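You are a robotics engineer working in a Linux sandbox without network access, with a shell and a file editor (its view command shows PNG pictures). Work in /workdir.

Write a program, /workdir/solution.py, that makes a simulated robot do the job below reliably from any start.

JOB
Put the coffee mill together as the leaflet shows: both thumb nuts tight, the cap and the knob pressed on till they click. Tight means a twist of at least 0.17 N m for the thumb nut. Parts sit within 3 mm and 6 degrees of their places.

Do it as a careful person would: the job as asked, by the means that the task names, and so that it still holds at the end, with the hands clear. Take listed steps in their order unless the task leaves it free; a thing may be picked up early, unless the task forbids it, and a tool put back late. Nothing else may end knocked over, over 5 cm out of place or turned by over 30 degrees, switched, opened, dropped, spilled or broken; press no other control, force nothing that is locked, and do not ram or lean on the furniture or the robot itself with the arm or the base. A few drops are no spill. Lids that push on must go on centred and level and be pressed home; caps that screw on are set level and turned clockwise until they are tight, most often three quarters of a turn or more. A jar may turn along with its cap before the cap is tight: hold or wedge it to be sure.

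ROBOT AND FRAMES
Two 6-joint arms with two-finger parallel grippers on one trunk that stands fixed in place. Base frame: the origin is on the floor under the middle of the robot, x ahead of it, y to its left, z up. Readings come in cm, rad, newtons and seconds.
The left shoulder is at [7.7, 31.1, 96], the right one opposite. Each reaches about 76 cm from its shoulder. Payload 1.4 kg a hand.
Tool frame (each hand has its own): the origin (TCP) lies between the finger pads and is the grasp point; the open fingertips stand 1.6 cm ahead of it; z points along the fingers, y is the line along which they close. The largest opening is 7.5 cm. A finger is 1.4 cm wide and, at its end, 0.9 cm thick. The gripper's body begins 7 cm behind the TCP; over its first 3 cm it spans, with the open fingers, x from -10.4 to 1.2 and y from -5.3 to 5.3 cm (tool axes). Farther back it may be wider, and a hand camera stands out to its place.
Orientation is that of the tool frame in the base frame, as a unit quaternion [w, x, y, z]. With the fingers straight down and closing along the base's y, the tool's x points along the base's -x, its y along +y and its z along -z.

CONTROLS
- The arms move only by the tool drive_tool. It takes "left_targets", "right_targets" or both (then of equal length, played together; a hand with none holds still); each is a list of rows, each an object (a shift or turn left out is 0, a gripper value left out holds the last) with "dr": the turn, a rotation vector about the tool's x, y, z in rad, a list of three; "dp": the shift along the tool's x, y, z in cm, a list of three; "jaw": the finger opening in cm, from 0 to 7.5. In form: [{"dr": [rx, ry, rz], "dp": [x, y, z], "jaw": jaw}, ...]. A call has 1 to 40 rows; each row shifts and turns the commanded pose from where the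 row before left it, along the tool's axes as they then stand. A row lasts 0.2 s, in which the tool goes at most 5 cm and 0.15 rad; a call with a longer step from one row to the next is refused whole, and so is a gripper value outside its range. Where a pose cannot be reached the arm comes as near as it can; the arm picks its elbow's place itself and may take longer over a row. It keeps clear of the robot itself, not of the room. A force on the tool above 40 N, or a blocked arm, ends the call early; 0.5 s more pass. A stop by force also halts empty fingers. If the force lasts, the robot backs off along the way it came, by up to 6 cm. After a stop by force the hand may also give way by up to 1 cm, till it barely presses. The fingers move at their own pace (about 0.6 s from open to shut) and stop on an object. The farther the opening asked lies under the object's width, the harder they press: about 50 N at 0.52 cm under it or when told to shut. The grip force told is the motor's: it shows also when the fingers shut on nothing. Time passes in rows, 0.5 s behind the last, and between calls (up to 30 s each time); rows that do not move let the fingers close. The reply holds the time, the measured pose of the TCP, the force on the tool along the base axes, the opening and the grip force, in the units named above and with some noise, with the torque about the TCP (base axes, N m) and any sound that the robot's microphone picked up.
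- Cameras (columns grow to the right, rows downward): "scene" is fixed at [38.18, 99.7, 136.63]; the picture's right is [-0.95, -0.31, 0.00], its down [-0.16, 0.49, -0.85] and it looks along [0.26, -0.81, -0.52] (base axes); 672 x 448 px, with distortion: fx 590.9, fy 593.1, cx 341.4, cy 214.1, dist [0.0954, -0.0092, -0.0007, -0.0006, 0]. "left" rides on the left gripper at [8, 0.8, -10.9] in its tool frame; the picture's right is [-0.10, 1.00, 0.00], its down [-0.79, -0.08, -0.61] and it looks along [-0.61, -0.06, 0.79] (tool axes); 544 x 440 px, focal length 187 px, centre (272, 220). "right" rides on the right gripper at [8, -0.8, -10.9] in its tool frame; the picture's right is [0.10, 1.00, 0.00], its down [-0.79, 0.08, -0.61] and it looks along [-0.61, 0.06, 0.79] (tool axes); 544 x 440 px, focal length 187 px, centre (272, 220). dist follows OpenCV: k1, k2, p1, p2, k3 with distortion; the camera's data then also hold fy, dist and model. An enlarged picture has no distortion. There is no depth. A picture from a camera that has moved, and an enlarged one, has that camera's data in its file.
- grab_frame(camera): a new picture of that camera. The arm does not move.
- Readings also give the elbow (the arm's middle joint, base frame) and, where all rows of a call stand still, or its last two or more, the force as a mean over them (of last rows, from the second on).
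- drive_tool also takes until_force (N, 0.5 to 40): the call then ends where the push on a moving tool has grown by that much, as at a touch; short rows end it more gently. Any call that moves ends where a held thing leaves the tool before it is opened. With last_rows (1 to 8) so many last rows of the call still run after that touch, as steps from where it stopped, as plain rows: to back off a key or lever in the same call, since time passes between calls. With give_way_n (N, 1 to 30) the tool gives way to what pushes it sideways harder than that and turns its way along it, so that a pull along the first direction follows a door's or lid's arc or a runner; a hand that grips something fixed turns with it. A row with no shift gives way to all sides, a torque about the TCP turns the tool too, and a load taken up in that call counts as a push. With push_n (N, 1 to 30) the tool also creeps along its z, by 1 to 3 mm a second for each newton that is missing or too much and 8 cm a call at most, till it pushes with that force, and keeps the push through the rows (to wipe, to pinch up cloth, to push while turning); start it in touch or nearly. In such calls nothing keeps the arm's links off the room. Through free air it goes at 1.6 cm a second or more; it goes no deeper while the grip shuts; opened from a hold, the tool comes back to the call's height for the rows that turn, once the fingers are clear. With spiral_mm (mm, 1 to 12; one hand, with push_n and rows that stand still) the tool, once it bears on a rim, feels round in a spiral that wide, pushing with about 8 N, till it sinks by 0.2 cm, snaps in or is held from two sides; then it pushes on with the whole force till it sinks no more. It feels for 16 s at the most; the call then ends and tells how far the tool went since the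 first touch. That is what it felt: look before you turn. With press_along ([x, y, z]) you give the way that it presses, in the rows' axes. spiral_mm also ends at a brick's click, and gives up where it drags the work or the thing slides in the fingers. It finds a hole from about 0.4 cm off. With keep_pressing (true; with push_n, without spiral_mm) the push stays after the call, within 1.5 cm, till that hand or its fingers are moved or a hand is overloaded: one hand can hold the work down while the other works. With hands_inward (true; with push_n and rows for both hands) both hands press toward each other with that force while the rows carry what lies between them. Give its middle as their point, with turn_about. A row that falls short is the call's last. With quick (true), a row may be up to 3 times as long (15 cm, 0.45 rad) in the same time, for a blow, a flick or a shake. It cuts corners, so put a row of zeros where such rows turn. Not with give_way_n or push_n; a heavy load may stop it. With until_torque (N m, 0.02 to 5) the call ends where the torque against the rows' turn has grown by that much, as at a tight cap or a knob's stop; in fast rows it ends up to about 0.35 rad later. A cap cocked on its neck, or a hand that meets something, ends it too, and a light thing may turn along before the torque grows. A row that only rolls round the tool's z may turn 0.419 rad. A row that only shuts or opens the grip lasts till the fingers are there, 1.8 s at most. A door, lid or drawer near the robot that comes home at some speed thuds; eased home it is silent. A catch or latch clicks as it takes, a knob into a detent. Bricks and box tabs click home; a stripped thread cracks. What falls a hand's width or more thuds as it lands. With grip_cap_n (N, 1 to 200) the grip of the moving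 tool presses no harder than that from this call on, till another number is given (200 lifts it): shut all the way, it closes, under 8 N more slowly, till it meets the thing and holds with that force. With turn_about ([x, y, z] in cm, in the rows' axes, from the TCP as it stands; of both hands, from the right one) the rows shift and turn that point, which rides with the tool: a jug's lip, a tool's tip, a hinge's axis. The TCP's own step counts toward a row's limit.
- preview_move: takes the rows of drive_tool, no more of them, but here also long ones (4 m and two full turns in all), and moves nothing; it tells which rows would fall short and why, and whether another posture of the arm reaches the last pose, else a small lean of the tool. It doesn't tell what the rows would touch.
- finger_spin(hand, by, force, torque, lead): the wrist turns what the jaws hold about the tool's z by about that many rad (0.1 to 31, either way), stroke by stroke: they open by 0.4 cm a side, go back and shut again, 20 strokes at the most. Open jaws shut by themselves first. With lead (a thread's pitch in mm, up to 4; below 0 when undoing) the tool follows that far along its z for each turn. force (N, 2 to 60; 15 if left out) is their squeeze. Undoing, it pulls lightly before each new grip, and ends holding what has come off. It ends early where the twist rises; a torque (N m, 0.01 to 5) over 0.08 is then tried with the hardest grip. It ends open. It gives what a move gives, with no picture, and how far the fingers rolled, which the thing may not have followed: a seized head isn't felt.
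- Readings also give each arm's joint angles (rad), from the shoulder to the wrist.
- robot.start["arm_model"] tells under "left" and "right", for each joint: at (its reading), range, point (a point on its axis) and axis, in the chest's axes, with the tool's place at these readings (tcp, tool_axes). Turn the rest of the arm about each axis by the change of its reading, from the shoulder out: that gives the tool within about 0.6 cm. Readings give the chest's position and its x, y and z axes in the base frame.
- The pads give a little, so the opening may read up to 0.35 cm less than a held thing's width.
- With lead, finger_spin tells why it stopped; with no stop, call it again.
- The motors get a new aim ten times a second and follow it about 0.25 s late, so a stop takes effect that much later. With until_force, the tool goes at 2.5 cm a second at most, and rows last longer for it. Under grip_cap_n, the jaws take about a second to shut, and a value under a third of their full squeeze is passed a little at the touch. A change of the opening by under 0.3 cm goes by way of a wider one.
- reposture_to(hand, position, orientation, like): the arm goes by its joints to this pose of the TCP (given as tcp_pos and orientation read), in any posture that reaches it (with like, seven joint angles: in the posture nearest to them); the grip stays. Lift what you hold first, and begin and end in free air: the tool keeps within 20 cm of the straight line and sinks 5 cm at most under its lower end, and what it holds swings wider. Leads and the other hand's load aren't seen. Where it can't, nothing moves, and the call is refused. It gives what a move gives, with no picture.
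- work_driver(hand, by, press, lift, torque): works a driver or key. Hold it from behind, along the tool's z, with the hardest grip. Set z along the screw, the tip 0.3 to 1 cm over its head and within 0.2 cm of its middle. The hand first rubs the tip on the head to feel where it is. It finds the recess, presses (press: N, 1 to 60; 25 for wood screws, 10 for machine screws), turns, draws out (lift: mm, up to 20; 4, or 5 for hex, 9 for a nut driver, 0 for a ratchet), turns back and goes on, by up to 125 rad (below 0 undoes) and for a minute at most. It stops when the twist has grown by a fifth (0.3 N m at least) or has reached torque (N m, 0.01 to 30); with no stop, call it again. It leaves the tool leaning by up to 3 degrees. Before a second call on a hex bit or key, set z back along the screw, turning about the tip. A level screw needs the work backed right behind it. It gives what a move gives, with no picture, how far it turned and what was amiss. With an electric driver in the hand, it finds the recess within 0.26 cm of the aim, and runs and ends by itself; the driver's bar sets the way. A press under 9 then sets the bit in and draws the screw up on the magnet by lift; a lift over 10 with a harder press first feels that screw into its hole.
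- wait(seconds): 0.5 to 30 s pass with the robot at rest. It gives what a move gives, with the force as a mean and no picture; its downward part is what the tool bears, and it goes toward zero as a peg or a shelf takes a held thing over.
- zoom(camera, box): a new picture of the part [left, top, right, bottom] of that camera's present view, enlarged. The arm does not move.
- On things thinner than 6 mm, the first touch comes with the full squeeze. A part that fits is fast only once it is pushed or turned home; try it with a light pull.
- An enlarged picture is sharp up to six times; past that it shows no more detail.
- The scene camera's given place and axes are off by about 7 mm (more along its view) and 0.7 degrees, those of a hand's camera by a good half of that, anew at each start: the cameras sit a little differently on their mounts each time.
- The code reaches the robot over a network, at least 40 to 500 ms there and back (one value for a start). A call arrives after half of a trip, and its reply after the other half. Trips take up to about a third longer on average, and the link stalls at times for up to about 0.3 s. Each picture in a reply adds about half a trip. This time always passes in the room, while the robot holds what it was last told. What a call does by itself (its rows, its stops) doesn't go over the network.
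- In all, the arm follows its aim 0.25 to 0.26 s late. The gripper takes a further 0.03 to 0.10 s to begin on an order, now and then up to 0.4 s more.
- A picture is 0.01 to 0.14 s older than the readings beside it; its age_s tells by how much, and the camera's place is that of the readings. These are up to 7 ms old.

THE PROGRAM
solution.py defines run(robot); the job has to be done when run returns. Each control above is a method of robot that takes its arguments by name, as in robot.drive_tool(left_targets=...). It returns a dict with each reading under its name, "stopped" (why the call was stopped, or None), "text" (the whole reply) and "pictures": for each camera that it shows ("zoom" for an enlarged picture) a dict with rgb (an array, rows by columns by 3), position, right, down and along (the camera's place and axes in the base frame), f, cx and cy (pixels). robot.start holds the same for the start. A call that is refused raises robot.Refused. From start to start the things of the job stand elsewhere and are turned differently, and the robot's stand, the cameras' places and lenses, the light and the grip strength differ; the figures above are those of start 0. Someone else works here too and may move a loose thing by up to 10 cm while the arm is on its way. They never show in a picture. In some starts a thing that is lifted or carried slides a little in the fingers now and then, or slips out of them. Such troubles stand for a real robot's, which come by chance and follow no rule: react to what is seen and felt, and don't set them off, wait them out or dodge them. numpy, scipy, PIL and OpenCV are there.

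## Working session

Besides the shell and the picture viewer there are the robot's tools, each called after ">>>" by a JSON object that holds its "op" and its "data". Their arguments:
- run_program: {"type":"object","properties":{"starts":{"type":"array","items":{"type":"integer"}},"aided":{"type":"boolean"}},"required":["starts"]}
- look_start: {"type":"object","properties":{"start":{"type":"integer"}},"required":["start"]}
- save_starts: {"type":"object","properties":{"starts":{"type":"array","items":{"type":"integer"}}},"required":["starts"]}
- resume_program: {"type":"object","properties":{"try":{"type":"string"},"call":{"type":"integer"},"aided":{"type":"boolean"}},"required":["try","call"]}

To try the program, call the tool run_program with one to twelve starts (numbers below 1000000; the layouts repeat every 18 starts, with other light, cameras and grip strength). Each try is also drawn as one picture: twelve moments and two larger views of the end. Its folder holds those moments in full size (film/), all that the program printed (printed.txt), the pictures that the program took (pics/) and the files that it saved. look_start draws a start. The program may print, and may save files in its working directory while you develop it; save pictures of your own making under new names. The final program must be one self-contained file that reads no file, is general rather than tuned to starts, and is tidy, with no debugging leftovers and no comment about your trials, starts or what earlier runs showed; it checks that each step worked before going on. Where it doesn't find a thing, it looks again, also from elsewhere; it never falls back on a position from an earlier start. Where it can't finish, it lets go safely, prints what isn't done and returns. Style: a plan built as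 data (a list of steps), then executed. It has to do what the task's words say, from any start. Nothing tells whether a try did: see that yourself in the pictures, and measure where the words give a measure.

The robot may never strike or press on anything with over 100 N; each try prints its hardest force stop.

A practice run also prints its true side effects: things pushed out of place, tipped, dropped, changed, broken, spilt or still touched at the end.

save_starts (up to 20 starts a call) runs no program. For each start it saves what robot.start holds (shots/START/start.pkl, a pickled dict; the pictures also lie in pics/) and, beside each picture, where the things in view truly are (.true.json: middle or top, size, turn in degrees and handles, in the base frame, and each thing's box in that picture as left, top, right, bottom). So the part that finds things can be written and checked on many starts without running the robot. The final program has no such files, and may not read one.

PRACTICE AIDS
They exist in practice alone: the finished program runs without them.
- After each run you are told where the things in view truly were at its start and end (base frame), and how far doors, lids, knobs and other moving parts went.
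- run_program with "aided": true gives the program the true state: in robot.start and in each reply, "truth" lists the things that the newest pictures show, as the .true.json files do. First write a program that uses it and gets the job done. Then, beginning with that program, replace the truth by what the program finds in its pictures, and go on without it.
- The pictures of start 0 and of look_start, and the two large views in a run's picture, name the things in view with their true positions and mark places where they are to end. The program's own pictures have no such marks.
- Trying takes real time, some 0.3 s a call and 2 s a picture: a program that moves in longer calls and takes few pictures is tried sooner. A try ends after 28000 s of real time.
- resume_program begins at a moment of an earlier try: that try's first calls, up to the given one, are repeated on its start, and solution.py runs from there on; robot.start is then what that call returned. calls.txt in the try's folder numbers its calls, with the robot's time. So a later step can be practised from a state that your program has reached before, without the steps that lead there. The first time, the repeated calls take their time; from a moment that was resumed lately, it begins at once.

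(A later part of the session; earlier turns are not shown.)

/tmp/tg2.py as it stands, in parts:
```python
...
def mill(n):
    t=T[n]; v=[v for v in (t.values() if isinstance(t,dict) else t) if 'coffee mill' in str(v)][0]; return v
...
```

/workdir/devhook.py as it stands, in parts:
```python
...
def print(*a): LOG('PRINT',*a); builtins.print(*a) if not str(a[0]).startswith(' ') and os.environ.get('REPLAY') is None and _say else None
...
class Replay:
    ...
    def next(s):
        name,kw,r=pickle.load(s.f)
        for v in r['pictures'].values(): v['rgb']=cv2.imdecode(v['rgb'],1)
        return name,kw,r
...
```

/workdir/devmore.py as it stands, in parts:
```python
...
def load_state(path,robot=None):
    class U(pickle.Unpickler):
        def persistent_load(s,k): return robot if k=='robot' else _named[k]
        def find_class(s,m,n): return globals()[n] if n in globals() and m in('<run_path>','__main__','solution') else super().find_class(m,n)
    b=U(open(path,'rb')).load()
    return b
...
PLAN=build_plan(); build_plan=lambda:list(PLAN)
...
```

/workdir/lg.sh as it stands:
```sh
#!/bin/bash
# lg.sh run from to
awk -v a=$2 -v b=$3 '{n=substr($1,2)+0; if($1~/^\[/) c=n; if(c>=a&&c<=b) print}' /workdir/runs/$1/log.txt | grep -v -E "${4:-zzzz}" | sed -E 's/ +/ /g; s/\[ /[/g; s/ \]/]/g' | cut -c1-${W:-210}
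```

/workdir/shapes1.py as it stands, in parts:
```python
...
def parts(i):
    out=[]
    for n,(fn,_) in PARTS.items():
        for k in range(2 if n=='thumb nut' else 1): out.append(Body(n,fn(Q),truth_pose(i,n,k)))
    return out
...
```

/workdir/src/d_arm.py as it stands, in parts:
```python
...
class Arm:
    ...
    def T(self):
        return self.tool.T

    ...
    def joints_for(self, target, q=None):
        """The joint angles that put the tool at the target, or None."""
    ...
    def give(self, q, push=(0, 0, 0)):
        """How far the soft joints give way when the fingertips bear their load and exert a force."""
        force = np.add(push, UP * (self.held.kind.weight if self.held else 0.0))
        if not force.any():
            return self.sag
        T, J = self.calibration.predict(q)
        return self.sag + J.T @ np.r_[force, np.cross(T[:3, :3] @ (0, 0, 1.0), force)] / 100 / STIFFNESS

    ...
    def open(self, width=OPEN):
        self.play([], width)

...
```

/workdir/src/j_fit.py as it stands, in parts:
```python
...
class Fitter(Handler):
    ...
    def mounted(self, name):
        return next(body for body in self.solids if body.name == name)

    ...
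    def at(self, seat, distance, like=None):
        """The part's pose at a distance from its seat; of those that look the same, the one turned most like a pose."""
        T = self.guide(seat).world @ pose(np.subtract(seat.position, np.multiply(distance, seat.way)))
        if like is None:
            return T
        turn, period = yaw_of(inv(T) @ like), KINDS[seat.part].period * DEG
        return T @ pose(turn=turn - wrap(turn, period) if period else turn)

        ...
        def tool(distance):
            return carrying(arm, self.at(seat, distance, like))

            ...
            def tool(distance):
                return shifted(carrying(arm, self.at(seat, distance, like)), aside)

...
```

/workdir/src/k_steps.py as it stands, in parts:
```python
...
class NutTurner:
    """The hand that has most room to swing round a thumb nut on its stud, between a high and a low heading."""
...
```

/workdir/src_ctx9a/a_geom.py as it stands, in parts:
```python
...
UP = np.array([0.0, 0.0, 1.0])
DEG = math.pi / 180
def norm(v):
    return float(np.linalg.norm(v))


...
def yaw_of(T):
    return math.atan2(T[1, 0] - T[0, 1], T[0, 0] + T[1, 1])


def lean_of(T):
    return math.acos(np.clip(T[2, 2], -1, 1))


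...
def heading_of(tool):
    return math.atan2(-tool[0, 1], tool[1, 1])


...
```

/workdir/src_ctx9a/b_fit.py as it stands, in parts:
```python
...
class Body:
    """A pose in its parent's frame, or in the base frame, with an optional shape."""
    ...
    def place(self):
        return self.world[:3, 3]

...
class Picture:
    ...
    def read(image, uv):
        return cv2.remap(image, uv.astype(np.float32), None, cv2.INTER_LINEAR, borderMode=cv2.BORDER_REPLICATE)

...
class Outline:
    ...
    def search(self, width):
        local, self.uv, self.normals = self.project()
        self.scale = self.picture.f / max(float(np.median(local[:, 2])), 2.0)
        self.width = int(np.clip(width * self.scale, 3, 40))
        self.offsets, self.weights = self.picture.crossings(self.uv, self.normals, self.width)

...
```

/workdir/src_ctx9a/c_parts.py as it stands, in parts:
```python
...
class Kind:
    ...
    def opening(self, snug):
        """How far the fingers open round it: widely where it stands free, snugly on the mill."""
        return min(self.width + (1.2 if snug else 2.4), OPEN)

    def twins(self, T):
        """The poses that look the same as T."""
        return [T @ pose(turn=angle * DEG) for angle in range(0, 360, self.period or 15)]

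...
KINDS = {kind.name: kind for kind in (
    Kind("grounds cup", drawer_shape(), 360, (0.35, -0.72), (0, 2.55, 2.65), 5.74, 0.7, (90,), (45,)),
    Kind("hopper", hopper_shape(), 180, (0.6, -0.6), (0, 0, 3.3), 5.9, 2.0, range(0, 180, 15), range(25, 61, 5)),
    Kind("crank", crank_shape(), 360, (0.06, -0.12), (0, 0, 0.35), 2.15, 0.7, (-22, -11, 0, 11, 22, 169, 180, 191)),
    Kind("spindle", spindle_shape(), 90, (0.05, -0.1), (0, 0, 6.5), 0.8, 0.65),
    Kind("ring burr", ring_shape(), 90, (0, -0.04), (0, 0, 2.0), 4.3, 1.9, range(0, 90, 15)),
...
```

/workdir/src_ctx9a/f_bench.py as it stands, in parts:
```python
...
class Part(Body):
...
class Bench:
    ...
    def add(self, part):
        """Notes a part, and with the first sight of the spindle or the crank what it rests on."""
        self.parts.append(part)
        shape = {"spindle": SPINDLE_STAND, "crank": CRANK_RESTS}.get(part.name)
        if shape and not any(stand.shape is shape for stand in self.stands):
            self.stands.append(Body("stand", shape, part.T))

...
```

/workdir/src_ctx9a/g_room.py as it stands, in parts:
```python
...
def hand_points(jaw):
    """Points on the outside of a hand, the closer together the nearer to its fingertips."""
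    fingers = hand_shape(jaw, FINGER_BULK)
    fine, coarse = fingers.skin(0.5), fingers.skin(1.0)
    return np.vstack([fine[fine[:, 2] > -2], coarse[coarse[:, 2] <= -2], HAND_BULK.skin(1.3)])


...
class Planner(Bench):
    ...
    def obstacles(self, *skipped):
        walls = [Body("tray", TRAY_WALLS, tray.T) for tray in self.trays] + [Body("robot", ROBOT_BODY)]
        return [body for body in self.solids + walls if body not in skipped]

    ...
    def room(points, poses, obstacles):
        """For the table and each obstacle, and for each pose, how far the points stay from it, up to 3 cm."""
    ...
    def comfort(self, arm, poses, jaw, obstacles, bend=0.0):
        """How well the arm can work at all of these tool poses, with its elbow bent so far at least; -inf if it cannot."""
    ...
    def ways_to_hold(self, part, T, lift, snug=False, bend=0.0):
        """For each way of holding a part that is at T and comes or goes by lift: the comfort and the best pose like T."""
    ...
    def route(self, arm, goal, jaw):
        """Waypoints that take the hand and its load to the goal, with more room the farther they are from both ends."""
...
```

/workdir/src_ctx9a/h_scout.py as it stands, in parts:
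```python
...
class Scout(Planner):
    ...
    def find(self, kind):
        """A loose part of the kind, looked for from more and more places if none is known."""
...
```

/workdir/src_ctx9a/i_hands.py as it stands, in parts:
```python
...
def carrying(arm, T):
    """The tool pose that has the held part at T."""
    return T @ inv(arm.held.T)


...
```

```bash
cd /workdir && cat src/b_fit.py
```

```text
# ---------------------------------------------------------------- fitting shapes to pictures

def spread(shift, turn):
    """Information matrix for standard deviations of shift (cm) and turn (degrees) along a body's own axes."""
    return np.diag(np.r_[np.broadcast_to(shift, 3), np.broadcast_to(turn, 3) * DEG] ** -2.0)


class Body:
    """A pose in its parent's frame, or in the base frame, with an optional shape."""

    def __init__(self, name, shape=None, T=None, parent=None):
        self.name, self.shape, self.parent = name, shape, parent
        self.T = np.eye(4) if T is None else T

    def chain(self):
        return [self] + (self.parent.chain() if self.parent else [])

    @property
    def world(self):
        return self.parent.world @ self.T if self.parent else self.T

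    @property
    def place(self):
        return self.world[:3, 3]

    def attach(self, parent):
        T = self.world
        self.parent, self.T = parent, inv(parent.world) @ T if parent else T


class Picture:
    """An undistorted picture taken by a camera body, with its colour gradients."""

    def __init__(self, data, camera):
        self.camera, self.rgb, self.f = camera, data["rgb"], float(data["f"])
        self.centre = np.array([data["cx"] - 0.5, data["cy"] - 0.5])
        self.size = np.array(self.rgb.shape[1::-1])
        self.smooth = cv2.GaussianBlur(self.rgb.astype(np.float32), (0, 0), 0.8)
        self.gx = cv2.Sobel(self.smooth, -1, 1, 0, scale=1 / 8)
        self.gy = cv2.Sobel(self.smooth, -1, 0, 1, scale=1 / 8)
        self.grain = float(np.quantile(np.linalg.norm(self.gx[::3, ::3], axis=2), 0.3))
        self.maps = {}

    def pixels(self, local):
        return self.centre + self.f * local[..., :2] / np.maximum(local[..., 2:], 0.5)

    def project(self, points):
        return self.pixels(apply(inv(self.camera.world), points))

    def inside(self, uv, margin=3):
        return ((uv > margin) & (uv < self.size - 1 - margin)).all(-1)

    @staticmethod
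    def read(image, uv):
        return cv2.remap(image, uv.astype(np.float32), None, cv2.INTER_LINEAR, borderMode=cv2.BORDER_REPLICATE)

    def strength(self, rise, brightness):
        ratio = np.maximum(rise, 0) / (1.2 * self.grain + 0.25 + 0.008 * brightness)
        return ratio ** 2 / (ratio ** 2 + 2)

    def crossings(self, uv, normals, width):
        """The sharp edges along short lines through the points: their offsets and strengths."""
        steps = np.arange(-width - 3, width + 4)
        line = uv[:, None] + steps[:, None] * normals[:, None]
        side = 1.5 * normals[:, None, ::-1] * [1, -1]
        gx, gy = (sum(self.read(g, line + k * side) for k in (-1, 0, 1)) / 3 for g in (self.gx, self.gy))
        nx, ny = normals.T[:, :, None, None].astype(np.float32)
        across = np.linalg.norm(gx * nx + gy * ny, axis=2)
        along = np.linalg.norm(gy * nx - gx * ny, axis=2)[:, 3:-3]
        mid, before, after = across[:, 3:-3], across[:, 2:-4], across[:, 4:-2]
        rise = mid - np.minimum(across[:, :-6], across[:, 6:]) - 1.2 * along
        weight = self.strength(rise, self.read(self.smooth, line[:, 3:-3]).mean(2)) * ((mid >= before) & (mid > after))
        weight *= self.inside(line[:, 3:-3], 1) * (0.4 + 0.6 * mid / (mid.max(1, keepdims=True) + 1e-6))
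        offset = steps[3:-3] + np.clip(0.5 * (before - after) / np.minimum(before - 2 * mid + after, -1e-6), -0.5, 0.5)
        best = np.argsort(-weight, axis=1)[:, :5]
        return np.take_along_axis(offset, best, 1), np.take_along_axis(weight, best, 1)

    def edge_maps(self, slack):
        """For eight directions, how strong an edge lies within slack pixels of each pixel."""
        if not self.maps:
            xx, xy, yy = (self.gx ** 2).sum(2), (self.gx * self.gy).sum(2), (self.gy ** 2).sum(2)
            size = np.sqrt(xx + yy)
            rise = size - cv2.morphologyEx(size, cv2.MORPH_OPEN, np.ones((7, 7), np.uint8))
            strong = self.strength(0.7 * rise, self.smooth.mean(2))
            angle = np.arctan2(2 * xy, xx - yy)
            self.maps[0] = [(255 * strong * np.clip(4 * np.cos(angle - k * math.pi / 4) - 2.6, 0, 1)).astype(np.uint8)
                            for k in range(8)]
        if slack not in self.maps:
            disc = cv2.getStructuringElement(cv2.MORPH_ELLIPSE, (2 * slack + 1,) * 2)
            self.maps[slack] = [cv2.blur(cv2.dilate(layer, disc), (slack | 1,) * 2) for layer in self.maps[0]]
        return np.asarray(self.maps[slack])

    def near_edge(self, uv, radius):
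        """Which of the pixels have a clear edge within the radius."""
        distance = cv2.distanceTransform((self.edge_maps(1).max(0) < 150).astype(np.uint8), cv2.DIST_L2, 3)
        return distance[tuple(np.clip(uv, 0, self.size - 1).astype(int).T[::-1])] < radius


class Outline:
    """Points spread evenly over those edges of a body that a picture should show."""

    def __init__(self, picture, body, others=(), count=250):
        self.picture, self.body = picture, body
        shape, eye = body.shape, picture.camera.place
        view = inv(picture.camera.world) @ body.world
        ends = shape.points[shape.edges_from(inv(view)[:3, 3])]
        depths = apply(view, ends)[..., 2:]
        ends = ends + (ends[:, ::-1] - ends) * np.clip((4 - depths) / (np.abs(depths[:, ::-1] - depths) + 1e-9), 0, 1)
        uv = picture.pixels(apply(view, ends))
        lengths = np.linalg.norm(uv[:, 1] - uv[:, 0], axis=1) * (depths > 4).any(1)[:, 0]
        lengths *= ((uv.max(1) > 0) & (uv.min(1) < picture.size)).all(1)
        total = np.cumsum(lengths) + 1e-9
        marks = np.arange(0.5, total[-1], max(2.5, total[-1] / (4 * count)))
        which = np.searchsorted(total, marks)
        a, b = ends[which, 0], ends[which, 1]
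        points = a + ((total[which] - marks) / lengths[which])[:, None] * (b - a)
        keep = np.flatnonzero(picture.inside(picture.pixels(apply(view, points))))
        for other in [body] + [o for o in others if o is not body]:
            if len(keep):
                back = inv(other.world)
                keep = keep[~other.shape.hides(apply(back, eye), apply(back @ body.world, points[keep]))]
        if len(keep) > count:
            keep = keep[np.linspace(0, len(keep) - 1, count).astype(int)]
        self.points = points[keep]
        self.tangents = ((b - a) / np.linalg.norm(b - a, axis=1, keepdims=True))[keep]

    def __len__(self):
        return len(self.points)

    def project(self):
        view = inv(self.picture.camera.world) @ self.body.world
        local = apply(view, self.points)
        uv = self.picture.pixels(local)
        run = self.picture.pixels(local + 0.01 * self.tangents @ view[:3, :3].T) - uv
        return local, uv, run[:, ::-1] * [1, -1] / (np.linalg.norm(run, axis=1, keepdims=True) + 1e-12)

    def search(self, width):
        local, self.uv, self.normals = self.project()
        self.scale = self.picture.f / max(float(np.median(local[:, 2])), 2.0)
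        self.width = int(np.clip(width * self.scale, 3, 40))
        self.offsets, self.weights = self.picture.crossings(self.uv, self.normals, self.width)

    def misfit(self, sigma):
        """Per point, the softly chosen distance to an edge in pixels and the trust in it."""
        self.local, uv, _ = self.project()
        gaps = self.offsets - ((uv - self.uv) * self.normals).sum(1, keepdims=True)
        likely = self.weights * np.exp(-0.5 * (gaps / sigma) ** 2)
        total = likely.sum(1)
        return (likely * gaps).sum(1) / (total + 1e-9), total / (total + 0.15)

    def pull(self):
        """How each point's pixel distance changes with its position in the base frame."""
        depth = np.maximum(self.local[:, 2:], 0.5)
        back = -(self.normals * self.local[:, :2]).sum(1, keepdims=True) / depth
        return self.picture.f / depth * np.c_[self.normals, back] @ self.picture.camera.world[:3, :3].T

    def jacobian(self, free):
        pull, points = self.pull(), apply(self.body.world, self.points)
        J = np.zeros((len(self), 6 * len(free)))
        for k, body in enumerate(free):
            sign = (body in self.body.chain()) - (body in self.picture.camera.chain())
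            if sign:
                T = body.world
                J[:, 6 * k:6 * k + 6] = sign * np.c_[pull @ T[:3, :3], np.cross(points - T[:3, 3], pull) @ T[:3, :3]]
        return J

    def scores(self, shifts, slack):
        """Edge support for the body under each shift (base frame), with slack in cm."""
        local, _, normals = self.project()
        picture = self.picture
        maps = picture.edge_maps(int(np.clip(round(slack * picture.f / np.median(local[:, 2])), 1, 12)))
        layer = np.round(np.arctan2(normals[:, 1], normals[:, 0]) * 8 / math.pi).astype(int) % 8
        moves = (shifts @ picture.camera.world[:3, :3]).astype(np.float32)
        uv = picture.pixels(local.astype(np.float32) + moves[:, None])
        u, v = np.clip(uv + 0.5, 0, picture.size - 1).astype(int).transpose(2, 0, 1)
        return (maps[layer, v, u] * picture.inside(uv, 1)).mean(1) / 255


class Fit:
    """Moves the free bodies until the edges of the seen ones match the pictures.

    views: (picture, body) pairs; priors: body -> (expected pose, information matrix);
    width: how far the edges may be off at first, in cm.
    """

    def __init__(self, views, priors, others=(), width=0.3):
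        self.free = list(priors)
        self.covariance = np.linalg.inv(self.prior(priors)[0])
        for band in [w for w in (width, width / 3) if w > 0.1] + [0.06]:
            self.outlines = [o for o in (Outline(picture, body, others) for picture, body in views) if len(o) > 5]
            for outline in self.outlines:
                outline.search(band)
            for share in (0.5, 0.5, 0.35, 0.25, 0.18, 0.12):
                self.step(priors, share)
        self.support = {}
        for outline in self.outlines:
            trust = outline.misfit(self.noise(outline) + 0.3)[1]
            self.support.setdefault(outline.body, []).append(trust)

    @staticmethod
    def noise(outline):
        return math.hypot(0.5, 0.012 * outline.scale)

    def prior(self, priors):
        H, g = np.zeros((6 * len(self.free),) * 2), np.zeros(6 * len(self.free))
        for k, body in enumerate(self.free):
            expected, information = priors[body]
            part = slice(6 * k, 6 * k + 6)
            H[part, part], g[part] = information, information @ to_twist(inv(body.T) @ expected)
        return H, g

    def step(self, priors, share):
        H, g = self.prior(priors)
        for outline in self.outlines:
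            sigma = max(share * outline.width, self.noise(outline))
            gaps, trust = outline.misfit(sigma)
            J = outline.jacobian(self.free)
            weights = trust / sigma ** 2 * min(0.5, 40 / len(outline))
            H += J.T @ (J * weights[:, None])
            g += J.T @ (gaps * weights)
        self.covariance = np.linalg.inv(H)
        for body, change in zip(self.free, (self.covariance @ g).reshape(-1, 6)):
            body.T = body.T @ from_twist(change)

    def match(self, *bodies):
        """The share of the bodies' visible edges that were found, from 0 to about 0.85."""
        trust = np.concatenate([[]] + [trust for body in bodies for trust in self.support.get(body, [])])
        return float(trust.mean()) if len(trust) > 15 else 0.0

    def information(self, body):
        k = 6 * self.free.index(body)
        return np.linalg.inv(self.covariance[k:k + 6, k:k + 6])


def best_of(body, starts, attempt, riders=()):
    """Tries a fit from each first pose of a body, and leaves it and the riders as the best one has them.

    attempt gives a score and a fit; so does this.
    """
    bodies, results = [body, *riders], []
    first = [rider.T for rider in riders]
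    for start in starts:
        for each, T in zip(bodies, [start] + first):
            each.T = T
        results.append((*attempt(), [each.T for each in bodies]))
    score, fit, poses = max(results, key=lambda result: result[0], default=(0.0, None, [body.T] + first))
    for each, T in zip(bodies, poses):
        each.T = T
    return score, fit
```

```bash
cd /workdir && export OMP_NUM_THREADS=1 && cat > ld.py <<'EOF'
# exec(open('/workdir/ld.py').read()); b=load('027_start78',856)
import glob,sys,os
os.makedirs('/tmp/w',exist_ok=True); os.chdir('/tmp/w')
_src=''.join(open(f).read() for f in sorted(glob.glob('/workdir/src/*.py')))+'\nDEV_ARGS=[]\n'+open('/workdir/devhook.py').read()
exec(compile(_src,'solution_src','exec'))
def load(run,n): return load_state(f'/workdir/runs/{run}/st/{n}.pkl')
def locals_of():
    tb=sys.exc_info()[2]
    while tb.tb_next: tb=tb.tb_next
    return tb.tb_frame.f_locals
EOF
cat > /tmp/a.py <<'EOF'
exec(open('/workdir/ld.py').read())
for run,n in (('027_start78',856),('027_start79',277)):
    b=load(run,n); seat=PLAN[b.dev_step][1]; arm=next(a for a in b.arms if a.held); part=arm.held; obstacles=b.obstacles(part)
    print(run,seat.part,'mill',b.mill.place,'arm',arm.T[:3,3],heading_of(arm.T)/DEG,180-lean_of(arm.T)/DEG,'other',arm.other.T[:3,3])
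    opts=[(b.comfort(arm,[carrying(arm,b.at(seat,d,T)) for d in (seat.loose,seat.clear+2)],part.kind.opening(True),obstacles),T) for T in part.kind.twins(b.at(seat,0))]
    print([(round(c,2),round(heading_of(carrying(arm,T))/DEG)) for c,T in opts])
    like=max(opts,key=lambda o:o[0])[1]; goal=carrying(arm,b.at(seat,seat.clear+2,like)); print('goal',goal[:3,3],heading_of(goal)/DEG,180-lean_of(goal)/DEG,arm.joints_for(goal))
    try: print(b.route(arm,goal,arm.jaw))
    except Trouble as e:
        L=locals_of(); print('nodes',[T[:3,3].round().tolist() for T in L['nodes']],'ends',[round(r,2) for _,r in L['ends']],'apart',L['apart'])
b=load('027_start88',891); seat=PLAN[b.dev_step][1]; part=b.find(KINDS['crank'])
src=b.ways_to_hold(part,part.T,2*UP); print('sources',[(k[0].side,k[1],k[2],round(v[0],2)) for k,v in src.items()])
for bend in (.8,0):
    g=b.ways_to_hold(part,b.at(seat,0),UP*(seat.clear+2),True,bend); print('goals',[(k[0].side,k[1],k[2],round(v[0],2)) for k,v in g.items()])
print(b.mill.place,yaw_of(b.mill.T)/DEG,yaw_of(b.mounted('spindle').world)/DEG,b.mounted('spindle').T)
EOF
python /tmp/a.py
```

```text
027_start78 setting ring mill [56.06  5.76 74.  ] arm [ 47.23 -31.91  78.19] -60.15815692629634 44.01069043420185 other [38.12 19.18 97.56]
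[(-inf, -122), (-inf, -107), (-inf, -92), (-inf, -77), (-inf, -62), (-inf, -47), (-inf, -32), (-inf, -17), (-inf, -2), (-inf, 13), (-inf, 28), (-inf, 43), (-inf, 58), (-inf, 73), (-inf, 88), (-inf, 103), (-inf, 118), (-inf, 133), (-inf, 148), (-inf, 163), (-inf, 178), (-inf, -167), (-inf, -152), (-inf, -137)]
goal [56.52  6.6  97.72] -122.2440468107385 43.44365578498818 None
nodes [[47.0, -32.0, 78.0], [57.0, 7.0, 98.0], [40.0, -32.0, 78.0], [32.0, -31.0, 78.0], [47.0, -32.0, 82.0], [40.0, -32.0, 82.0], [32.0, -31.0, 82.0], [47.0, -32.0, 87.0], [40.0, -32.0, 87.0], [32.0, -31.0, 87.0], [47.0, -32.0, 93.0], [40.0, -32.0, 93.0], [32.0, -31.0, 93.0], [47.0, -32.0, 100.0], [40.0, -32.0, 100.0], [32.0, -31.0, 100.0], [46.0, -29.0, 82.0], [44.0, -26.0, 85.0]] ends [np.float64(1.81), np.float64(2.0)] apart 6.0
027_start79 coil spring mill [55.15  7.81 74.  ] arm [58.1  35.2  78.64] 0.27092534469846286 35.35064061240871 other [ 44.36 -11.96  97.73]
[(-inf, -106), (-inf, -91), (-inf, -76), (-inf, -61), (-inf, -46), (-inf, -31), (-inf, -16), (-inf, -1), (-inf, 14), (-inf, 29), (-inf, 44), (-inf, 59), (-inf, 74), (-inf, 89), (-inf, 104), (-inf, 119), (-inf, 134), (-inf, 149), (-inf, 164), (-inf, 179), (-inf, -166), (-inf, -151), (-inf, -136), (-inf, -121)]
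goal [55.35  8.67 97.45] -105.91182527471517 49.985418093265906 None
nodes [[58.0, 35.0, 79.0], [55.0, 9.0, 97.0], [51.0, 35.0, 79.0], [43.0, 34.0, 79.0], [58.0, 35.0, 83.0], [51.0, 35.0, 83.0], [43.0, 34.0, 83.0], [58.0, 35.0, 88.0], [51.0, 35.0, 88.0], [43.0, 34.0, 88.0], [58.0, 35.0, 94.0], [51.0, 35.0, 94.0], [43.0, 34.0, 94.0], [58.0, 35.0, 101.0], [51.0, 35.0, 101.0], [43.0, 34.0, 101.0], [42.0, 15.0, 97.0], [55.0, 35.0, 83.0], [52.0, 35.0, 87.0]] ends [np.float64(2.26), np.float64(1.99)] apart 6.0Traceback (most recent call last):
  File "solution_src", line 855, in play
AttributeError: 'NoneType' object has no attribute 'drive_tool'

During handling of the above exception, another exception occurred:

Traceback (most recent call last):
  File "/tmp/a.py", line 11, in <module>
    b=load('027_start88',891); seat=PLAN[b.dev_step][1]; part=b.find(KINDS['crank'])
                                                              ~~~~~~^^^^^^^^^^^^^^^^
  File "solution_src", line 1491, in find
  File "solution_src", line 1484, in look_round
  File "solution_src", line 1469, in look_over
  File "solution_src", line 1396, in travel
  File "solution_src", line 927, in move
  File "solution_src", line 899, in follow
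  File "solution_src", line 2203, in g
  File "solution_src", line 856, in play
AttributeError: 'NoneType' object has no attribute 'Refused'
```

```bash
cd /workdir && export OMP_NUM_THREADS=1 && ls runs/027_start88/st | tr '\n' ' ' && cat > /tmp/a.py <<'EOF'
exec(open('/workdir/ld.py').read())
b=load('027_start88',847); crank=b.find(KINDS['crank']).T
b=load('027_start88',891); seat=PLAN[b.dev_step][1]; part=Part(KINDS['crank'],crank); b.parts.append(part)
src=b.ways_to_hold(part,part.T,2*UP); print('sources',[(k[0].side,k[1],k[2],round(v[0],2)) for k,v in src.items()])
for bend in (.8,0):
    g=b.ways_to_hold(part,b.at(seat,0),UP*(seat.clear+2),True,bend); print('goals',[(k[0].side,k[1],k[2],round(v[0],2)) for k,v in g.items()])
print(b.mill.place,yaw_of(b.mill.T)/DEG,yaw_of(b.mounted('spindle').world)/DEG,b.mounted('spindle').T)
print([(p.name,p.place.round(1).tolist()) for p in b.parts])
b=load('027_start79',277);seat=PLAN[b.dev_step][1]; arm=b.left; part=arm.held; obstacles=b.obstacles(part)
for T in part.kind.twins(b.at(seat,0))[3:9]:
    P=[carrying(arm,b.at(seat,d,T)) for d in (seat.loose,seat.clear+2)]
    print(round(heading_of(P[0])/DEG),[arm.joints_for(p) for p in P],{o.name:r.round(2) for o,r in zip(obstacles+[Body('table')],b.room(hand_points(2.8),P,obstacles)) if r.min()<1})
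EOF
python /tmp/a.py; W=220 ./lg.sh 027_start88 847 891 "learn|play" | tail -22
```

```text
135.pkl 191.pkl 199.pkl 248.pkl 32.pkl 333.pkl 380.pkl 422.pkl 605.pkl 626.pkl 670.pkl 74.pkl 804.pkl 847.pkl 891.pkl 898.pkl 903.pkl 908.pkl 91.pkl 913.pkl sources [('left', -11, 45, np.float64(0.14)), ('left', -11, 50, np.float64(0.41)), ('left', 0, 40, np.float64(0.63)), ('left', 0, 45, np.float64(0.94)), ('left', 0, 50, np.float64(0.93)), ('left', 11, 35, np.float64(0.12)), ('left', 11, 40, np.float64(0.98)), ('left', 11, 45, np.float64(0.97)), ('left', 11, 50, np.float64(0.96)), ('left', 22, 35, np.float64(0.5)), ('left', 22, 40, np.float64(1.03)), ('left', 22, 45, np.float64(1.02)), ('left', 22, 50, np.float64(1.01)), ('right', 22, 20, np.float64(0.33)), ('right', 22, 25, np.float64(0.32)), ('right', 22, 30, np.float64(0.3)), ('right', 22, 35, np.float64(0.29)), ('right', 22, 40, np.float64(0.22)), ('right', 22, 45, np.float64(-0.0)), ('right', 22, 50, np.float64(-0.24)), ('right', 169, 20, np.float64(0.5)), ('right', 169, 25, np.float64(0.48)), ('right', 169, 30, np.float64(0.47)), ('right', 169, 35, np.float64(0.45)), ('right', 169, 40, np.float64(0.44)), ('right', 169, 45, np.float64(0.42)), ('right', 169, 50, np.float64(0.41)), ('right', 180, 20, np.float64(0.31)), ('right', 180, 25, np.float64(0.3)), ('right', 180, 30, np.float64(0.29)), ('right', 180, 35, np.float64(0.12)), ('right', 180, 40, np.float64(-0.09)), ('right', 180, 45, np.float64(-0.32)), ('right', 180, 50, np.float64(-0.58))]
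goals []
goals []
[53.03  1.79 74.  ] -93.6289770066168 -80.62575628446916 [[ 0.97 -0.23  0.    0.01]
 [ 0.23  0.97 -0.   -0.12]
 [-0.    0.    1.    6.17]
 [ 0.    0.    0.    1.  ]]
[('grounds cup', [47.5, 2.1, 75.4]), ('spindle', [52.9, 1.8, 80.2]), ('cone burr', [52.9, 1.8, 82.3]), ('thumb nut', [53.4, 7.8, 83.9]), ('coil spring', [53.0, 1.8, 85.8]), ('hopper', [53.0, 1.8, 83.5]), ('hopper cover', [52.9, 1.8, 88.5]), ('setting ring', [52.9, 1.8, 90.6]), ('crank knob', [52.8, -31.8, 74.5]), ('spindle cap', [52.4, -24.8, 74.5]), ('ring burr', [53.0, 1.8, 82.0]), ('thumb nut', [52.7, -4.2, 83.9]), ('crank', [41.9, -21.0, 75.7])]
-61 [array([ 0.25,  0.66,  1.57,  0.23,  0.99, -0.54]), array([ 0.25,  0.56,  1.31,  0.59,  0.99, -0.54])] {'spindle': array([0.69, 2.19]), 'ring burr': array([0.82, 3.  ]), 'cone burr': array([-0.03,  3.  ])}
-46 [array([ 0.3 ,  0.59,  1.71,  0.05,  1.2 , -0.29]), array([ 0.3 ,  0.47,  1.47,  0.41,  1.2 , -0.29])] {'spindle': array([0.69, 2.19]), 'ring burr': array([0.82, 3.  ]), 'cone burr': array([-0.04,  3.  ])}
-31 [array([ 0.36,  0.56,  1.77, -0.03,  1.45, -0.07]), array([ 0.36,  0.43,  1.54,  0.33,  1.45, -0.07])] {'spindle': array([0.76, 2.19]), 'ring burr': array([0.82, 3.  ]), 'cone burr': array([-0.05,  3.  ])}
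-16 [array([ 0.42,  0.56,  1.77, -0.02,  1.7 ,  0.14]), array([0.42, 0.43, 1.54, 0.34, 1.7 , 0.14])] {'spindle': array([0.83, 2.19]), 'ring burr': array([0.82, 3.  ]), 'cone burr': array([-0.05,  3.  ])}
-1 [array([0.48, 0.59, 1.69, 0.08, 1.94, 0.36]), array([0.48, 0.48, 1.45, 0.43, 1.94, 0.36])] {'spindle': array([0.78, 2.19]), 'ring burr': array([0.82, 3.  ]), 'cone burr': array([-0.05,  3.  ])}
14 [array([0.53, 0.67, 1.54, 0.28, 2.15, 0.62]), array([0.53, 0.58, 1.28, 0.64, 2.15, 0.62])] {'spindle': array([0.74, 2.19]), 'ring burr': array([0.83, 3.  ]), 'cone burr': array([-0.05,  3.  ])}
[847 1450s] pick setting ring right score -0.00 tilt 40 heads [-60. 37.41]
[847 1450s] route right [[41.0, -31.0, 81.0]] cpu 0.6
[850 1459s] examine setting ring 0.62 [42.77 -34.25 74.51] -60.0 hue [-0.56 -0.99]
[851 1460s] resync right moved [0.06 -0.04 -0.03 0.28 -0.02 0.06]
[856 1465s] settle 0.7 3 [0.14 0.02 0.09 0.43 -0.5 0.11]
[859 1468s] inspect 0.766524233711024 inhand [0.19 -0. 0.04 -0.63 0.53 0.37]
[859 1468s] route right [[42.0, -34.0, 82.0], [50.0, -1.0, 102.0], [52.0, 1.0, 98.0]] cpu 1.2
[862 1476s] inspect 0.7354647119516362 inhand [0.23 0.02 0.02 0.37 -0.1 0.18]
[865 1476s] sight {'setting ring': [0.73, 0.73, 0.73], 'mill': [0.76], 'spindle': [0.58, 0.7, 0.67], 'hopper cover': [0.69, 0.81, 0.84]} inhand [0.04 0.03 0.08 1.21 -0.04 0.6] part [0.4 -0.21 22.13 -0.75 0.95 130.93] gui
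[867 1481s] settle 0.5 2 [0.06 -0.04 0.25 0.3 -0.72 -0.19]
[868 1482s] resync right moved [-0.03 0.05 -0.22 0.32 0.01 -0.]
[872 1482s] sight {'setting ring': [0.69, 0.75, 0.72], 'mill': [0.76], 'spindle': [0.61, 0.73, 0.73], 'hopper cover': [0.68, 0.76]} inhand [0.01 0.03 0.09 0.59 0.38 2.11] part [-0.04 0.04 20.46 -0.67 0.21 132.4] guide [-
[875 1486s] settle 0.9 3 [0.02 -0.02 -0.09 0.13 -1.06 -0.38]
[882 1499s] feed 0.02 [0. 1.3 3.5]
[882 1499s] course True [-0.21 -0.11 0.02 -0.16 0.31 -0.]
[891 1504s] CHECK setting ring True 0.08 0.7 [0.04 -0.14 16.6 0.39 0.96 127.76]
[891 1504s] STATE crank 891
[891 1504s] === STEP fit crank
[891 1504s] PRINT fit crank: no hand can take the crank to its place
[891 1504s] STATE crank 891
[891 1504s] === STEP fit crank
[891 1504s] route left [[40.0, 29.0, 99.0]] cpu 0.8
```

```bash
cd /workdir && for f in runs/0*/log.txt; do grep -H -n "left the tool" $f | grep -v PRINT | while IFS=: read ff ln rest; do step=$(head -$ln $ff | grep "=== STEP" | tail -1 | sed 's/.*STEP //'); case "$step" in tighten*) ;; *) prev=$(head -$((ln-1)) $ff | grep " play " | tail -1 | sed -E 's/ +/ /g' | cut -c1-60); nxt=$(tail -n +$ln $ff | grep " play " | head -1 | sed -E 's/ +/ /g'| cut -c1-60); echo "$(echo $ff | cut -d/ -f2) | $step | $(echo $rest | cut -c1-50) | $prev | $nxt";; esac; done; done | cut -c1-230; ls runs | cut -d_ -f1 | uniq -c | tr '\n' ' '
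```

```text
016_start3 |  | [512 685s] TEXT ['stopped in row 14 (left hand): t | [511 680s] play left 13 at [51.4 15.56 85.95] lag [ 0.48 1.2 | 
016_start3 |  | <run_path>.Trouble: the left arm stopped: stopped  | [511 680s] play left 13 at [51.4 15.56 85.95] lag [ 0.48 1.2 | 
022_start31 | fit hopper | [325 449s] TEXT ['stopped in row 8 (right hand): t | [324 446s] play left 15 at [ 29.89 42.11 100.25] lag [ 0.05  | 
025_start24 | fit thumb nut | [364 505s] TEXT ['stopped in row 10 (left hand): t | [363 502s] play right 23 at [ 30.07 -41.98 99.91] lag [-0.41 | [365 506s] play left 1 at [60.33 28.26 84.85] lag [ 0. -0. 0
025_start43 | fit crank | [781 1322s] TEXT ['heard: thud', 'stopped in row 1 | [779 1316s] play left 3 at [ 43.77 -17.69 78.78] lag [ 0.11  | [782 1323s] play left 1 at [52.71 3.62 96.68] lag [-0.2 0.5 
027_start74 | fit ring burr | [203 326s] TEXT ['stopped in row 1 (left hand): th | [201 322s] play left 3 at [41.47 32.01 80.34] lag [-0.09 -0. | [204 327s] play left 1 at [41.86 32.05 80.67] lag [-0. 0. -0
027_start76 | fit coil spring | [235 404s] TEXT ['stopped in row 13 (left hand): t | [233 398s] play left 3 at [51.75 40.22 78.67] lag [ 0.09 -1. | [236 405s] play left 1 at [52.09 19.04 95.06] lag [ 0.29 0.0
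027_start76 | fit hopper | [298 499s] TEXT ['stopped in row 1 (right hand): t | [296 495s] play right 3 at [ 60.57 -12.68 82.22] lag [-0.17  | [299 500s] play right 1 at [ 60.81 -12.37 82.61] lag [-0.21 
027_start78 | fit ring burr | [225 375s] TEXT ['stopped in row 9 (left hand): th | [223 368s] play left 3 at [44.54 28.67 79.81] lag [-0.05 -1. | [226 376s] play left 1 at [48.88 18.55 92.09] lag [ 0.08 0. 
027_start86 | fit thumb nut | [347 615s] TEXT ['stopped in row 10 (left hand): t | [346 611s] play right 23 at [ 29.97 -41.83 99.74] lag [-0.44 | [348 616s] play left 1 at [56.87 33.04 87.33] lag [ 0.01 -0.
027_start88 | fit thumb nut | [620 1035s] TEXT ['stopped (left hand): the held t | [617 1033s] play left 31 at [ 39.48 -15.81 79.42] lag [-0.15 | [622 1037s] play left 1 at [ 39.4 -15.88 77.89] lag [-0.04 0
      1 002       1 003       2 004       1 005       8 006       3 007       2 008       4 009       2 010       1 011       2 012       2 013       2 014       1 015       1 016       1 017       3 018       4 019       1 020       6 021       4 022       1 023      12 024      12 025       1 026      12 027 
```

```bash
cd /workdir && cat > /tmp/sw.py <<'EOF'
import glob,re,numpy as np
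np.set_printoptions(precision=2,suppress=True,linewidth=200)
for d in sorted(glob.glob('/workdir/runs/027_start*')):
    nuts=[];
    for l in open(d+'/log.txt'):
        if 'STEP tighten' in l: nuts.append(dict(sw=[],g=[],firm=[],st=''))
        elif '] stroke' in l: w=l.split(); nuts[-1]['st']='%s %.0f %.0f'%(w[3][0],float(w[4]),float(w[5])); lo=round(float(w[5]))
        elif ' swing ' in l:
            m=re.search(r'swing (\S+) twist (\S+) jaw (\S+) off \[(.*)\]',l)
            if abs(float(m[1])-lo)<1.1 and float(m[3])<2.7: nuts[-1]['sw'].append([float(m[2])]+list(map(float,m[4].split())))
        elif '] gauge' in l: nuts[-1]['g'].append(float(l.split()[3]))
        elif ' firm ' in l: nuts[-1]['firm'].append(re.sub(' +',' ',l.split('firm ')[1].strip()))
    for n in nuts:
        s=np.array(n['sw']).reshape(-1,4)
        if len(s)>9: print(d[-2:],n['st'],len(s),'first',s[:8,1:].mean(0),'max %.2f'%np.linalg.norm(s[:,1:],axis=1).max(),'late',s[-10:,1:].mean(0),'g',n['g'][-1],'firms',len(n['firm']),n['firm'][-1:])
EOF
python /tmp/sw.py | cut -c1-220
```

```text
72 l -18 -96 32 first [-0.14 -0.24 -0.1 ] max 0.44 late [-0.15 -0.06 -0.08] g -0.044 firms 7 ['True [ 0.2 0.35 0.11 0.14 0.04 -0.02 -0.13 0.19 0.39 0.08 0.07 0.09]']
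72 r 99 25 33 first [ 0.06 -0.03  0.01] max 0.32 late [ 0.07 -0.03  0.08] g -0.047 firms 4 ['True [-0.12 0.14 0.12 0.21 0.04 0.03 0.01 -0.09 0.01 0.23 0.2 0.12]']
73 l -2 -86 25 first [-0.03 -0.16 -0.04] max 0.31 late [-0.01 -0.07  0.01] g -0.037 firms 3 ['True [ 0.07 -0.06 0.01 0.2 0.43 0.12 0.25 0.1 0.02 -0.07 0.01 0.21 0.16]']
73 r 88 34 50 first [-0.02  0.03 -0.01] max 0.42 late [ 0.14 -0.03  0.22] g -0.03 firms 4 ['True [ 0.17 0.08 0.12 0.06 -0.07 -0.13 0.14 0.45 0.35]']
74 l -27 -95 38 first [-0.02 -0.14 -0.03] max 0.38 late [ 0.16 -0.04  0.02] g -0.042 firms 6 ['True [ 0.13 0.12 0.06 -0.08 0.29 0.37 0.19 0.1 0.09 0. -0.05]']
74 r 98 14 26 first [-0.17  0.03 -0.08] max 0.32 late [-0.01 -0.03  0.04] g -0.014 firms 3 ['True [ 0.24 0.05 0.02 -0.04 -0.09 0.21 0.2 0.18 0.17 0.07 0.06 -0.04 -0.02]']
76 l -9 -93 25 first [-0.06 -0.06 -0.06] max 0.27 late [-0.06 -0.03 -0.07] g -0.005 firms 3 ['True [ 0.15 0.04 -0.04 -0.13 0.1 0.21 0.13 0.25 0.05 -0.01 -0.09 -0.11 0.33]']
76 r 97 35 42 first [-0.02 -0.03  0.01] max 0.42 late [ 0.11 -0.02  0.15] g -0.037 firms 9 ['True [ 0.05 -0.07 0.08 0.16 0.24 0.21 0.08 0.03 -0.04 -0.15]']
78 l -30 -82 41 first [ 0.03  0.09 -0.12] max 0.31 late [-0.02  0.07 -0.1 ] g -0.055 firms 4 ['True [ 0.12 0.05 -0.05 0.31 0.18 0.14 0.07 0.08]']
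78 r 95 11 26 first [-0.16 -0.05 -0.03] max 0.28 late [-0.02 -0.03  0.08] g -0.038 firms 3 ['True [ 0.12 -0.02 -0.08 0.08 0.22 0.31 0.12 0.08 0.1 -0.03 -0.1 0.21 0.27]']
81 l -11 -95 26 first [-0.04 -0.19  0.03] max 0.25 late [ 0.07 -0.08  0.07] g -0.039 firms 3 ['True [-0.03 -0.11 0.24 0.21 0.14 0.1 0.06 0.01 -0.07 0.01 0.13 0.12 0.12]']
81 r 101 29 31 first [ 0.11 -0.08 -0.07] max 0.39 late [ 0.14 -0.04  0.09] g -0.039 firms 3 ['True [ 0.01 -0.1 -0.09 0.19 0.3 0.17 0.13 0.14 0.11 0. -0.11]']
82 l -4 -88 32 first [-0.09 -0.07  0.05] max 0.28 late [ 0.19 -0.02  0.07] g -0.043 firms 7 ['True [ 0.24 0.12 0.11 -0. -0.09 -0.04 0.32 0.14 0.13 0.19 0.15 -0.05 -0.11]']
82 r 99 39 38 first [ 0.01  0.05 -0.01] max 0.44 late [-0.09  0.04 -0.08] g -0.04 firms 4 ['True [ 0.04 -0.05 0.05 -0. 0.2 0.17 0.22 0.22 0.09]']
84 l 2 -82 25 first [-0.17 -0.1  -0.12] max 0.33 late [-0.07 -0.06 -0.13] g -0.036 firms 3 ['True [ 0.17 0.23 0.11 0.17 0.02 0.02 -0.08 0.05 0.26 0.15 0.08 0.06 0.04]']
84 r 92 44 46 first [-0.   -0.02 -0.11] max 0.36 late [ 0.07 -0.01  0.17] g -0.041 firms 4 ['True [-0.09 -0.16 0.13 0.21 0.25 0.13 0.04]']
85 l -18 -94 29 first [-0.02 -0.18  0.03] max 0.33 late [-0.13 -0.05  0.  ] g -0.045 firms 3 ['True [ 0.12 0.09 0.02 -0.06 0.13 0.25 0.2 0.27 0.06 0.03 0. -0.1 ]']
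85 r 100 24 28 first [-0.05  0.   -0.07] max 0.37 late [0.02 0.   0.05] g -0.045 firms 4 ['True [ 0.03 0.08 -0.1 -0.04 0.22 0.21 0.25 0.13 0.13 -0.03 -0.1 0.09]']
86 l -17 -89 26 first [-0.03 -0.27 -0.21] max 0.51 late [ 0.07  0.01 -0.02] g 0.024 firms 3 ['True [-0.05 0.01 0.34 0.16 0.14 0.2 0.1 0.02 -0.12 0.11 0.27]']
88 l -31 -99 35 first [-0.16 -0.12  0.07] max 0.29 late [-0.01 -0.02  0.08] g -0.044 firms 4 ['True [ 0.09 0.37 0.34 0.15 0.11 -0.02 -0.11 -0.06 0.1 0.07 0.12]']
88 r 95 11 24 first [-0.31 -0.04  0.07] max 0.46 late [-0.21 -0.01  0.15] g 0.019 firms 2 ['True [ 0.05 0.17 0.31 0.29 0.05 -0.05 -0.06 -0.14 0.11 0.21 0.21 0.11 0.07]']
```

```bash
cd /workdir && export OMP_NUM_THREADS=1 && cat > /tmp/a.py <<'EOF'
exec(open('/workdir/ld.py').read())
for d in sorted(glob.glob('/workdir/runs/027_start*')):
    seen=set()
    for l in open(d+'/log.txt'):
        if 'STEP tighten' in l:
            n=int(l[1:].split()[0]); b=load(os.path.basename(d),n)
            if b.dev_step in seen: continue
            seen.add(b.dev_step); t=NutTurner(b,PLAN[b.dev_step][1])
            print(d[-2:],t.arm.side,round(t.high/DEG),round(t.low/DEG),t.arm.joints_for(t.tool(t.high)),t.arm.joints_for(t.tool(t.low)),'push',(t.arm.give(t.arm.joints_for(t.tool(t.low)),-1.5*UP))/DEG)
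EOF
python /tmp/a.py
```

```text
72 left -18 -96 [ 0.26  0.38  2.25 -0.5   1.54 -0.05] [-0.01  0.99  1.02  1.32  0.52 -1.78] push [ 0.    0.46  0.14 -0.27  1.15 -0.  ]
72 right 99 25 [ 0.42  1.03  0.95  0.72  0.52 -0.99] [ 0.7   0.63  1.8  -0.36  1.74  0.23] push [-0.03  0.51  0.29  1.65 -0.15  0.04]
73 left -2 -86 [ 0.22  0.41  2.19 -0.48  1.72  0.11] [-0.1   0.93  1.11  1.11  0.49 -1.56] push [-0.04  0.44  0.21 -0.08  1.1  -0.04]
73 right 88 34 [ 0.5   1.06  0.93  0.35  0.71 -0.75] [ 0.7   0.8   1.5  -0.28  1.65  0.  ] push [-0.01  0.55  0.37  1.69 -0.09 -0.02]
74 left -27 -95 [ 0.14  0.33  2.3  -0.57  1.29 -0.15] [-0.05  0.97  1.03  1.32  0.55 -1.83] push [ 0.01  0.46  0.1  -0.35  1.03  0.03]
74 right 98 14 [ 0.48  1.06  0.95  0.62  0.59 -0.93] [ 0.81  0.77  1.56 -0.12  2.05  0.31] push [-0.01  0.53  0.41  1.41 -0.33 -0.  ]
76 left -9 -93 [ 0.35  0.39  2.24 -0.5   1.72  0.15] [ 0.03  0.92  1.14  1.17  0.51 -1.59] push [ 0.    0.42  0.11 -0.02  1.13 -0.03]
76 right 97 35 [ 0.39  1.03  0.96  0.7   0.56 -1.01] [ 0.61  0.65  1.78 -0.33  1.57  0.03] push [ 0.    0.53  0.23  1.8  -0.01 -0.01]
78 left -30 -82 [ 0.31  0.64  1.82 -0.28  1.38 -0.07] [ 0.14  1.03  0.96  0.82  0.59 -1.05] push [-0.02  0.58  0.17  0.49  0.94 -0.05]
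78 right 95 11 [ 0.33  0.86  1.27  0.52  0.56 -0.9 ] [ 0.68  0.58  1.88 -0.32  2.01  0.43] push [-0.03  0.46  0.36  1.47 -0.35 -0.02]
81 left -11 -95 [ 0.3   0.31  2.35 -0.59  1.62  0.05] [-0.    0.94  1.1   1.33  0.54 -1.84] push [ 0.    0.39  0.09 -0.3   1.05  0.05]
81 right 101 29 [ 0.44  1.04  0.95  0.67  0.57 -1.01] [ 0.71  0.67  1.75 -0.32  1.77  0.14] push [-0.04  0.57  0.33  1.64 -0.18 -0.01]
82 left -4 -88 [ 0.3   0.28  2.39 -0.59  1.8   0.11] [-0.07  0.72  1.48  0.89  0.5  -1.57] push [ 0.03  0.38  0.15 -0.03  1.17 -0.01]
82 right 99 39 [ 0.5   1.05  0.91  0.58  0.6  -0.97] [ 0.71  0.68  1.72 -0.4   1.58  0.02] push [-0.02  0.54  0.44  1.6  -0.02 -0.02]
84 left 2 -82 [ 0.31  0.28  2.39 -0.55  1.93  0.14] [-0.09  0.66  1.61  0.76  0.57 -1.48] push [-0.01  0.42  0.22  0.17  1.14  0.01]
84 right 92 44 [ 0.53  1.08  0.89  0.46  0.65 -0.76] [ 0.7   0.78  1.55 -0.28  1.45 -0.03] push [-0.01  0.6   0.36  1.66  0.07 -0.04]
85 left -18 -94 [ 0.17  0.32  2.34 -0.55  1.47 -0.03] [-0.07  0.93  1.12  1.33  0.54 -1.79] push [ 0.01  0.36  0.14 -0.27  1.06  0.01]
85 right 100 24 [ 0.49  1.06  0.91  0.65  0.57 -0.99] [ 0.79  0.71  1.68 -0.28  1.86  0.18] push [ 0.02  0.56  0.38  1.6  -0.17  0.04]
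86 left -18 -92 [ 0.3   0.48  2.1  -0.39  1.55 -0.03] [ 0.06  1.05  0.9   1.28  0.53 -1.58] push [0.01 0.49 0.1  0.04 1.16 0.01]
88 left -31 -99 [ 0.39  0.48  2.08 -0.48  1.47 -0.09] [ 0.17  1.01  0.97  1.06  0.52 -1.5 ] push [-0.04  0.48  0.15  0.12  1.07 -0.04]
88 right 95 11 [ 0.29  1.    0.99  0.88  0.56 -1.26] [ 0.61  0.58  1.89 -0.35  1.92  0.21] push [-0.02  0.56  0.24  1.59 -0.27 -0.01]
```

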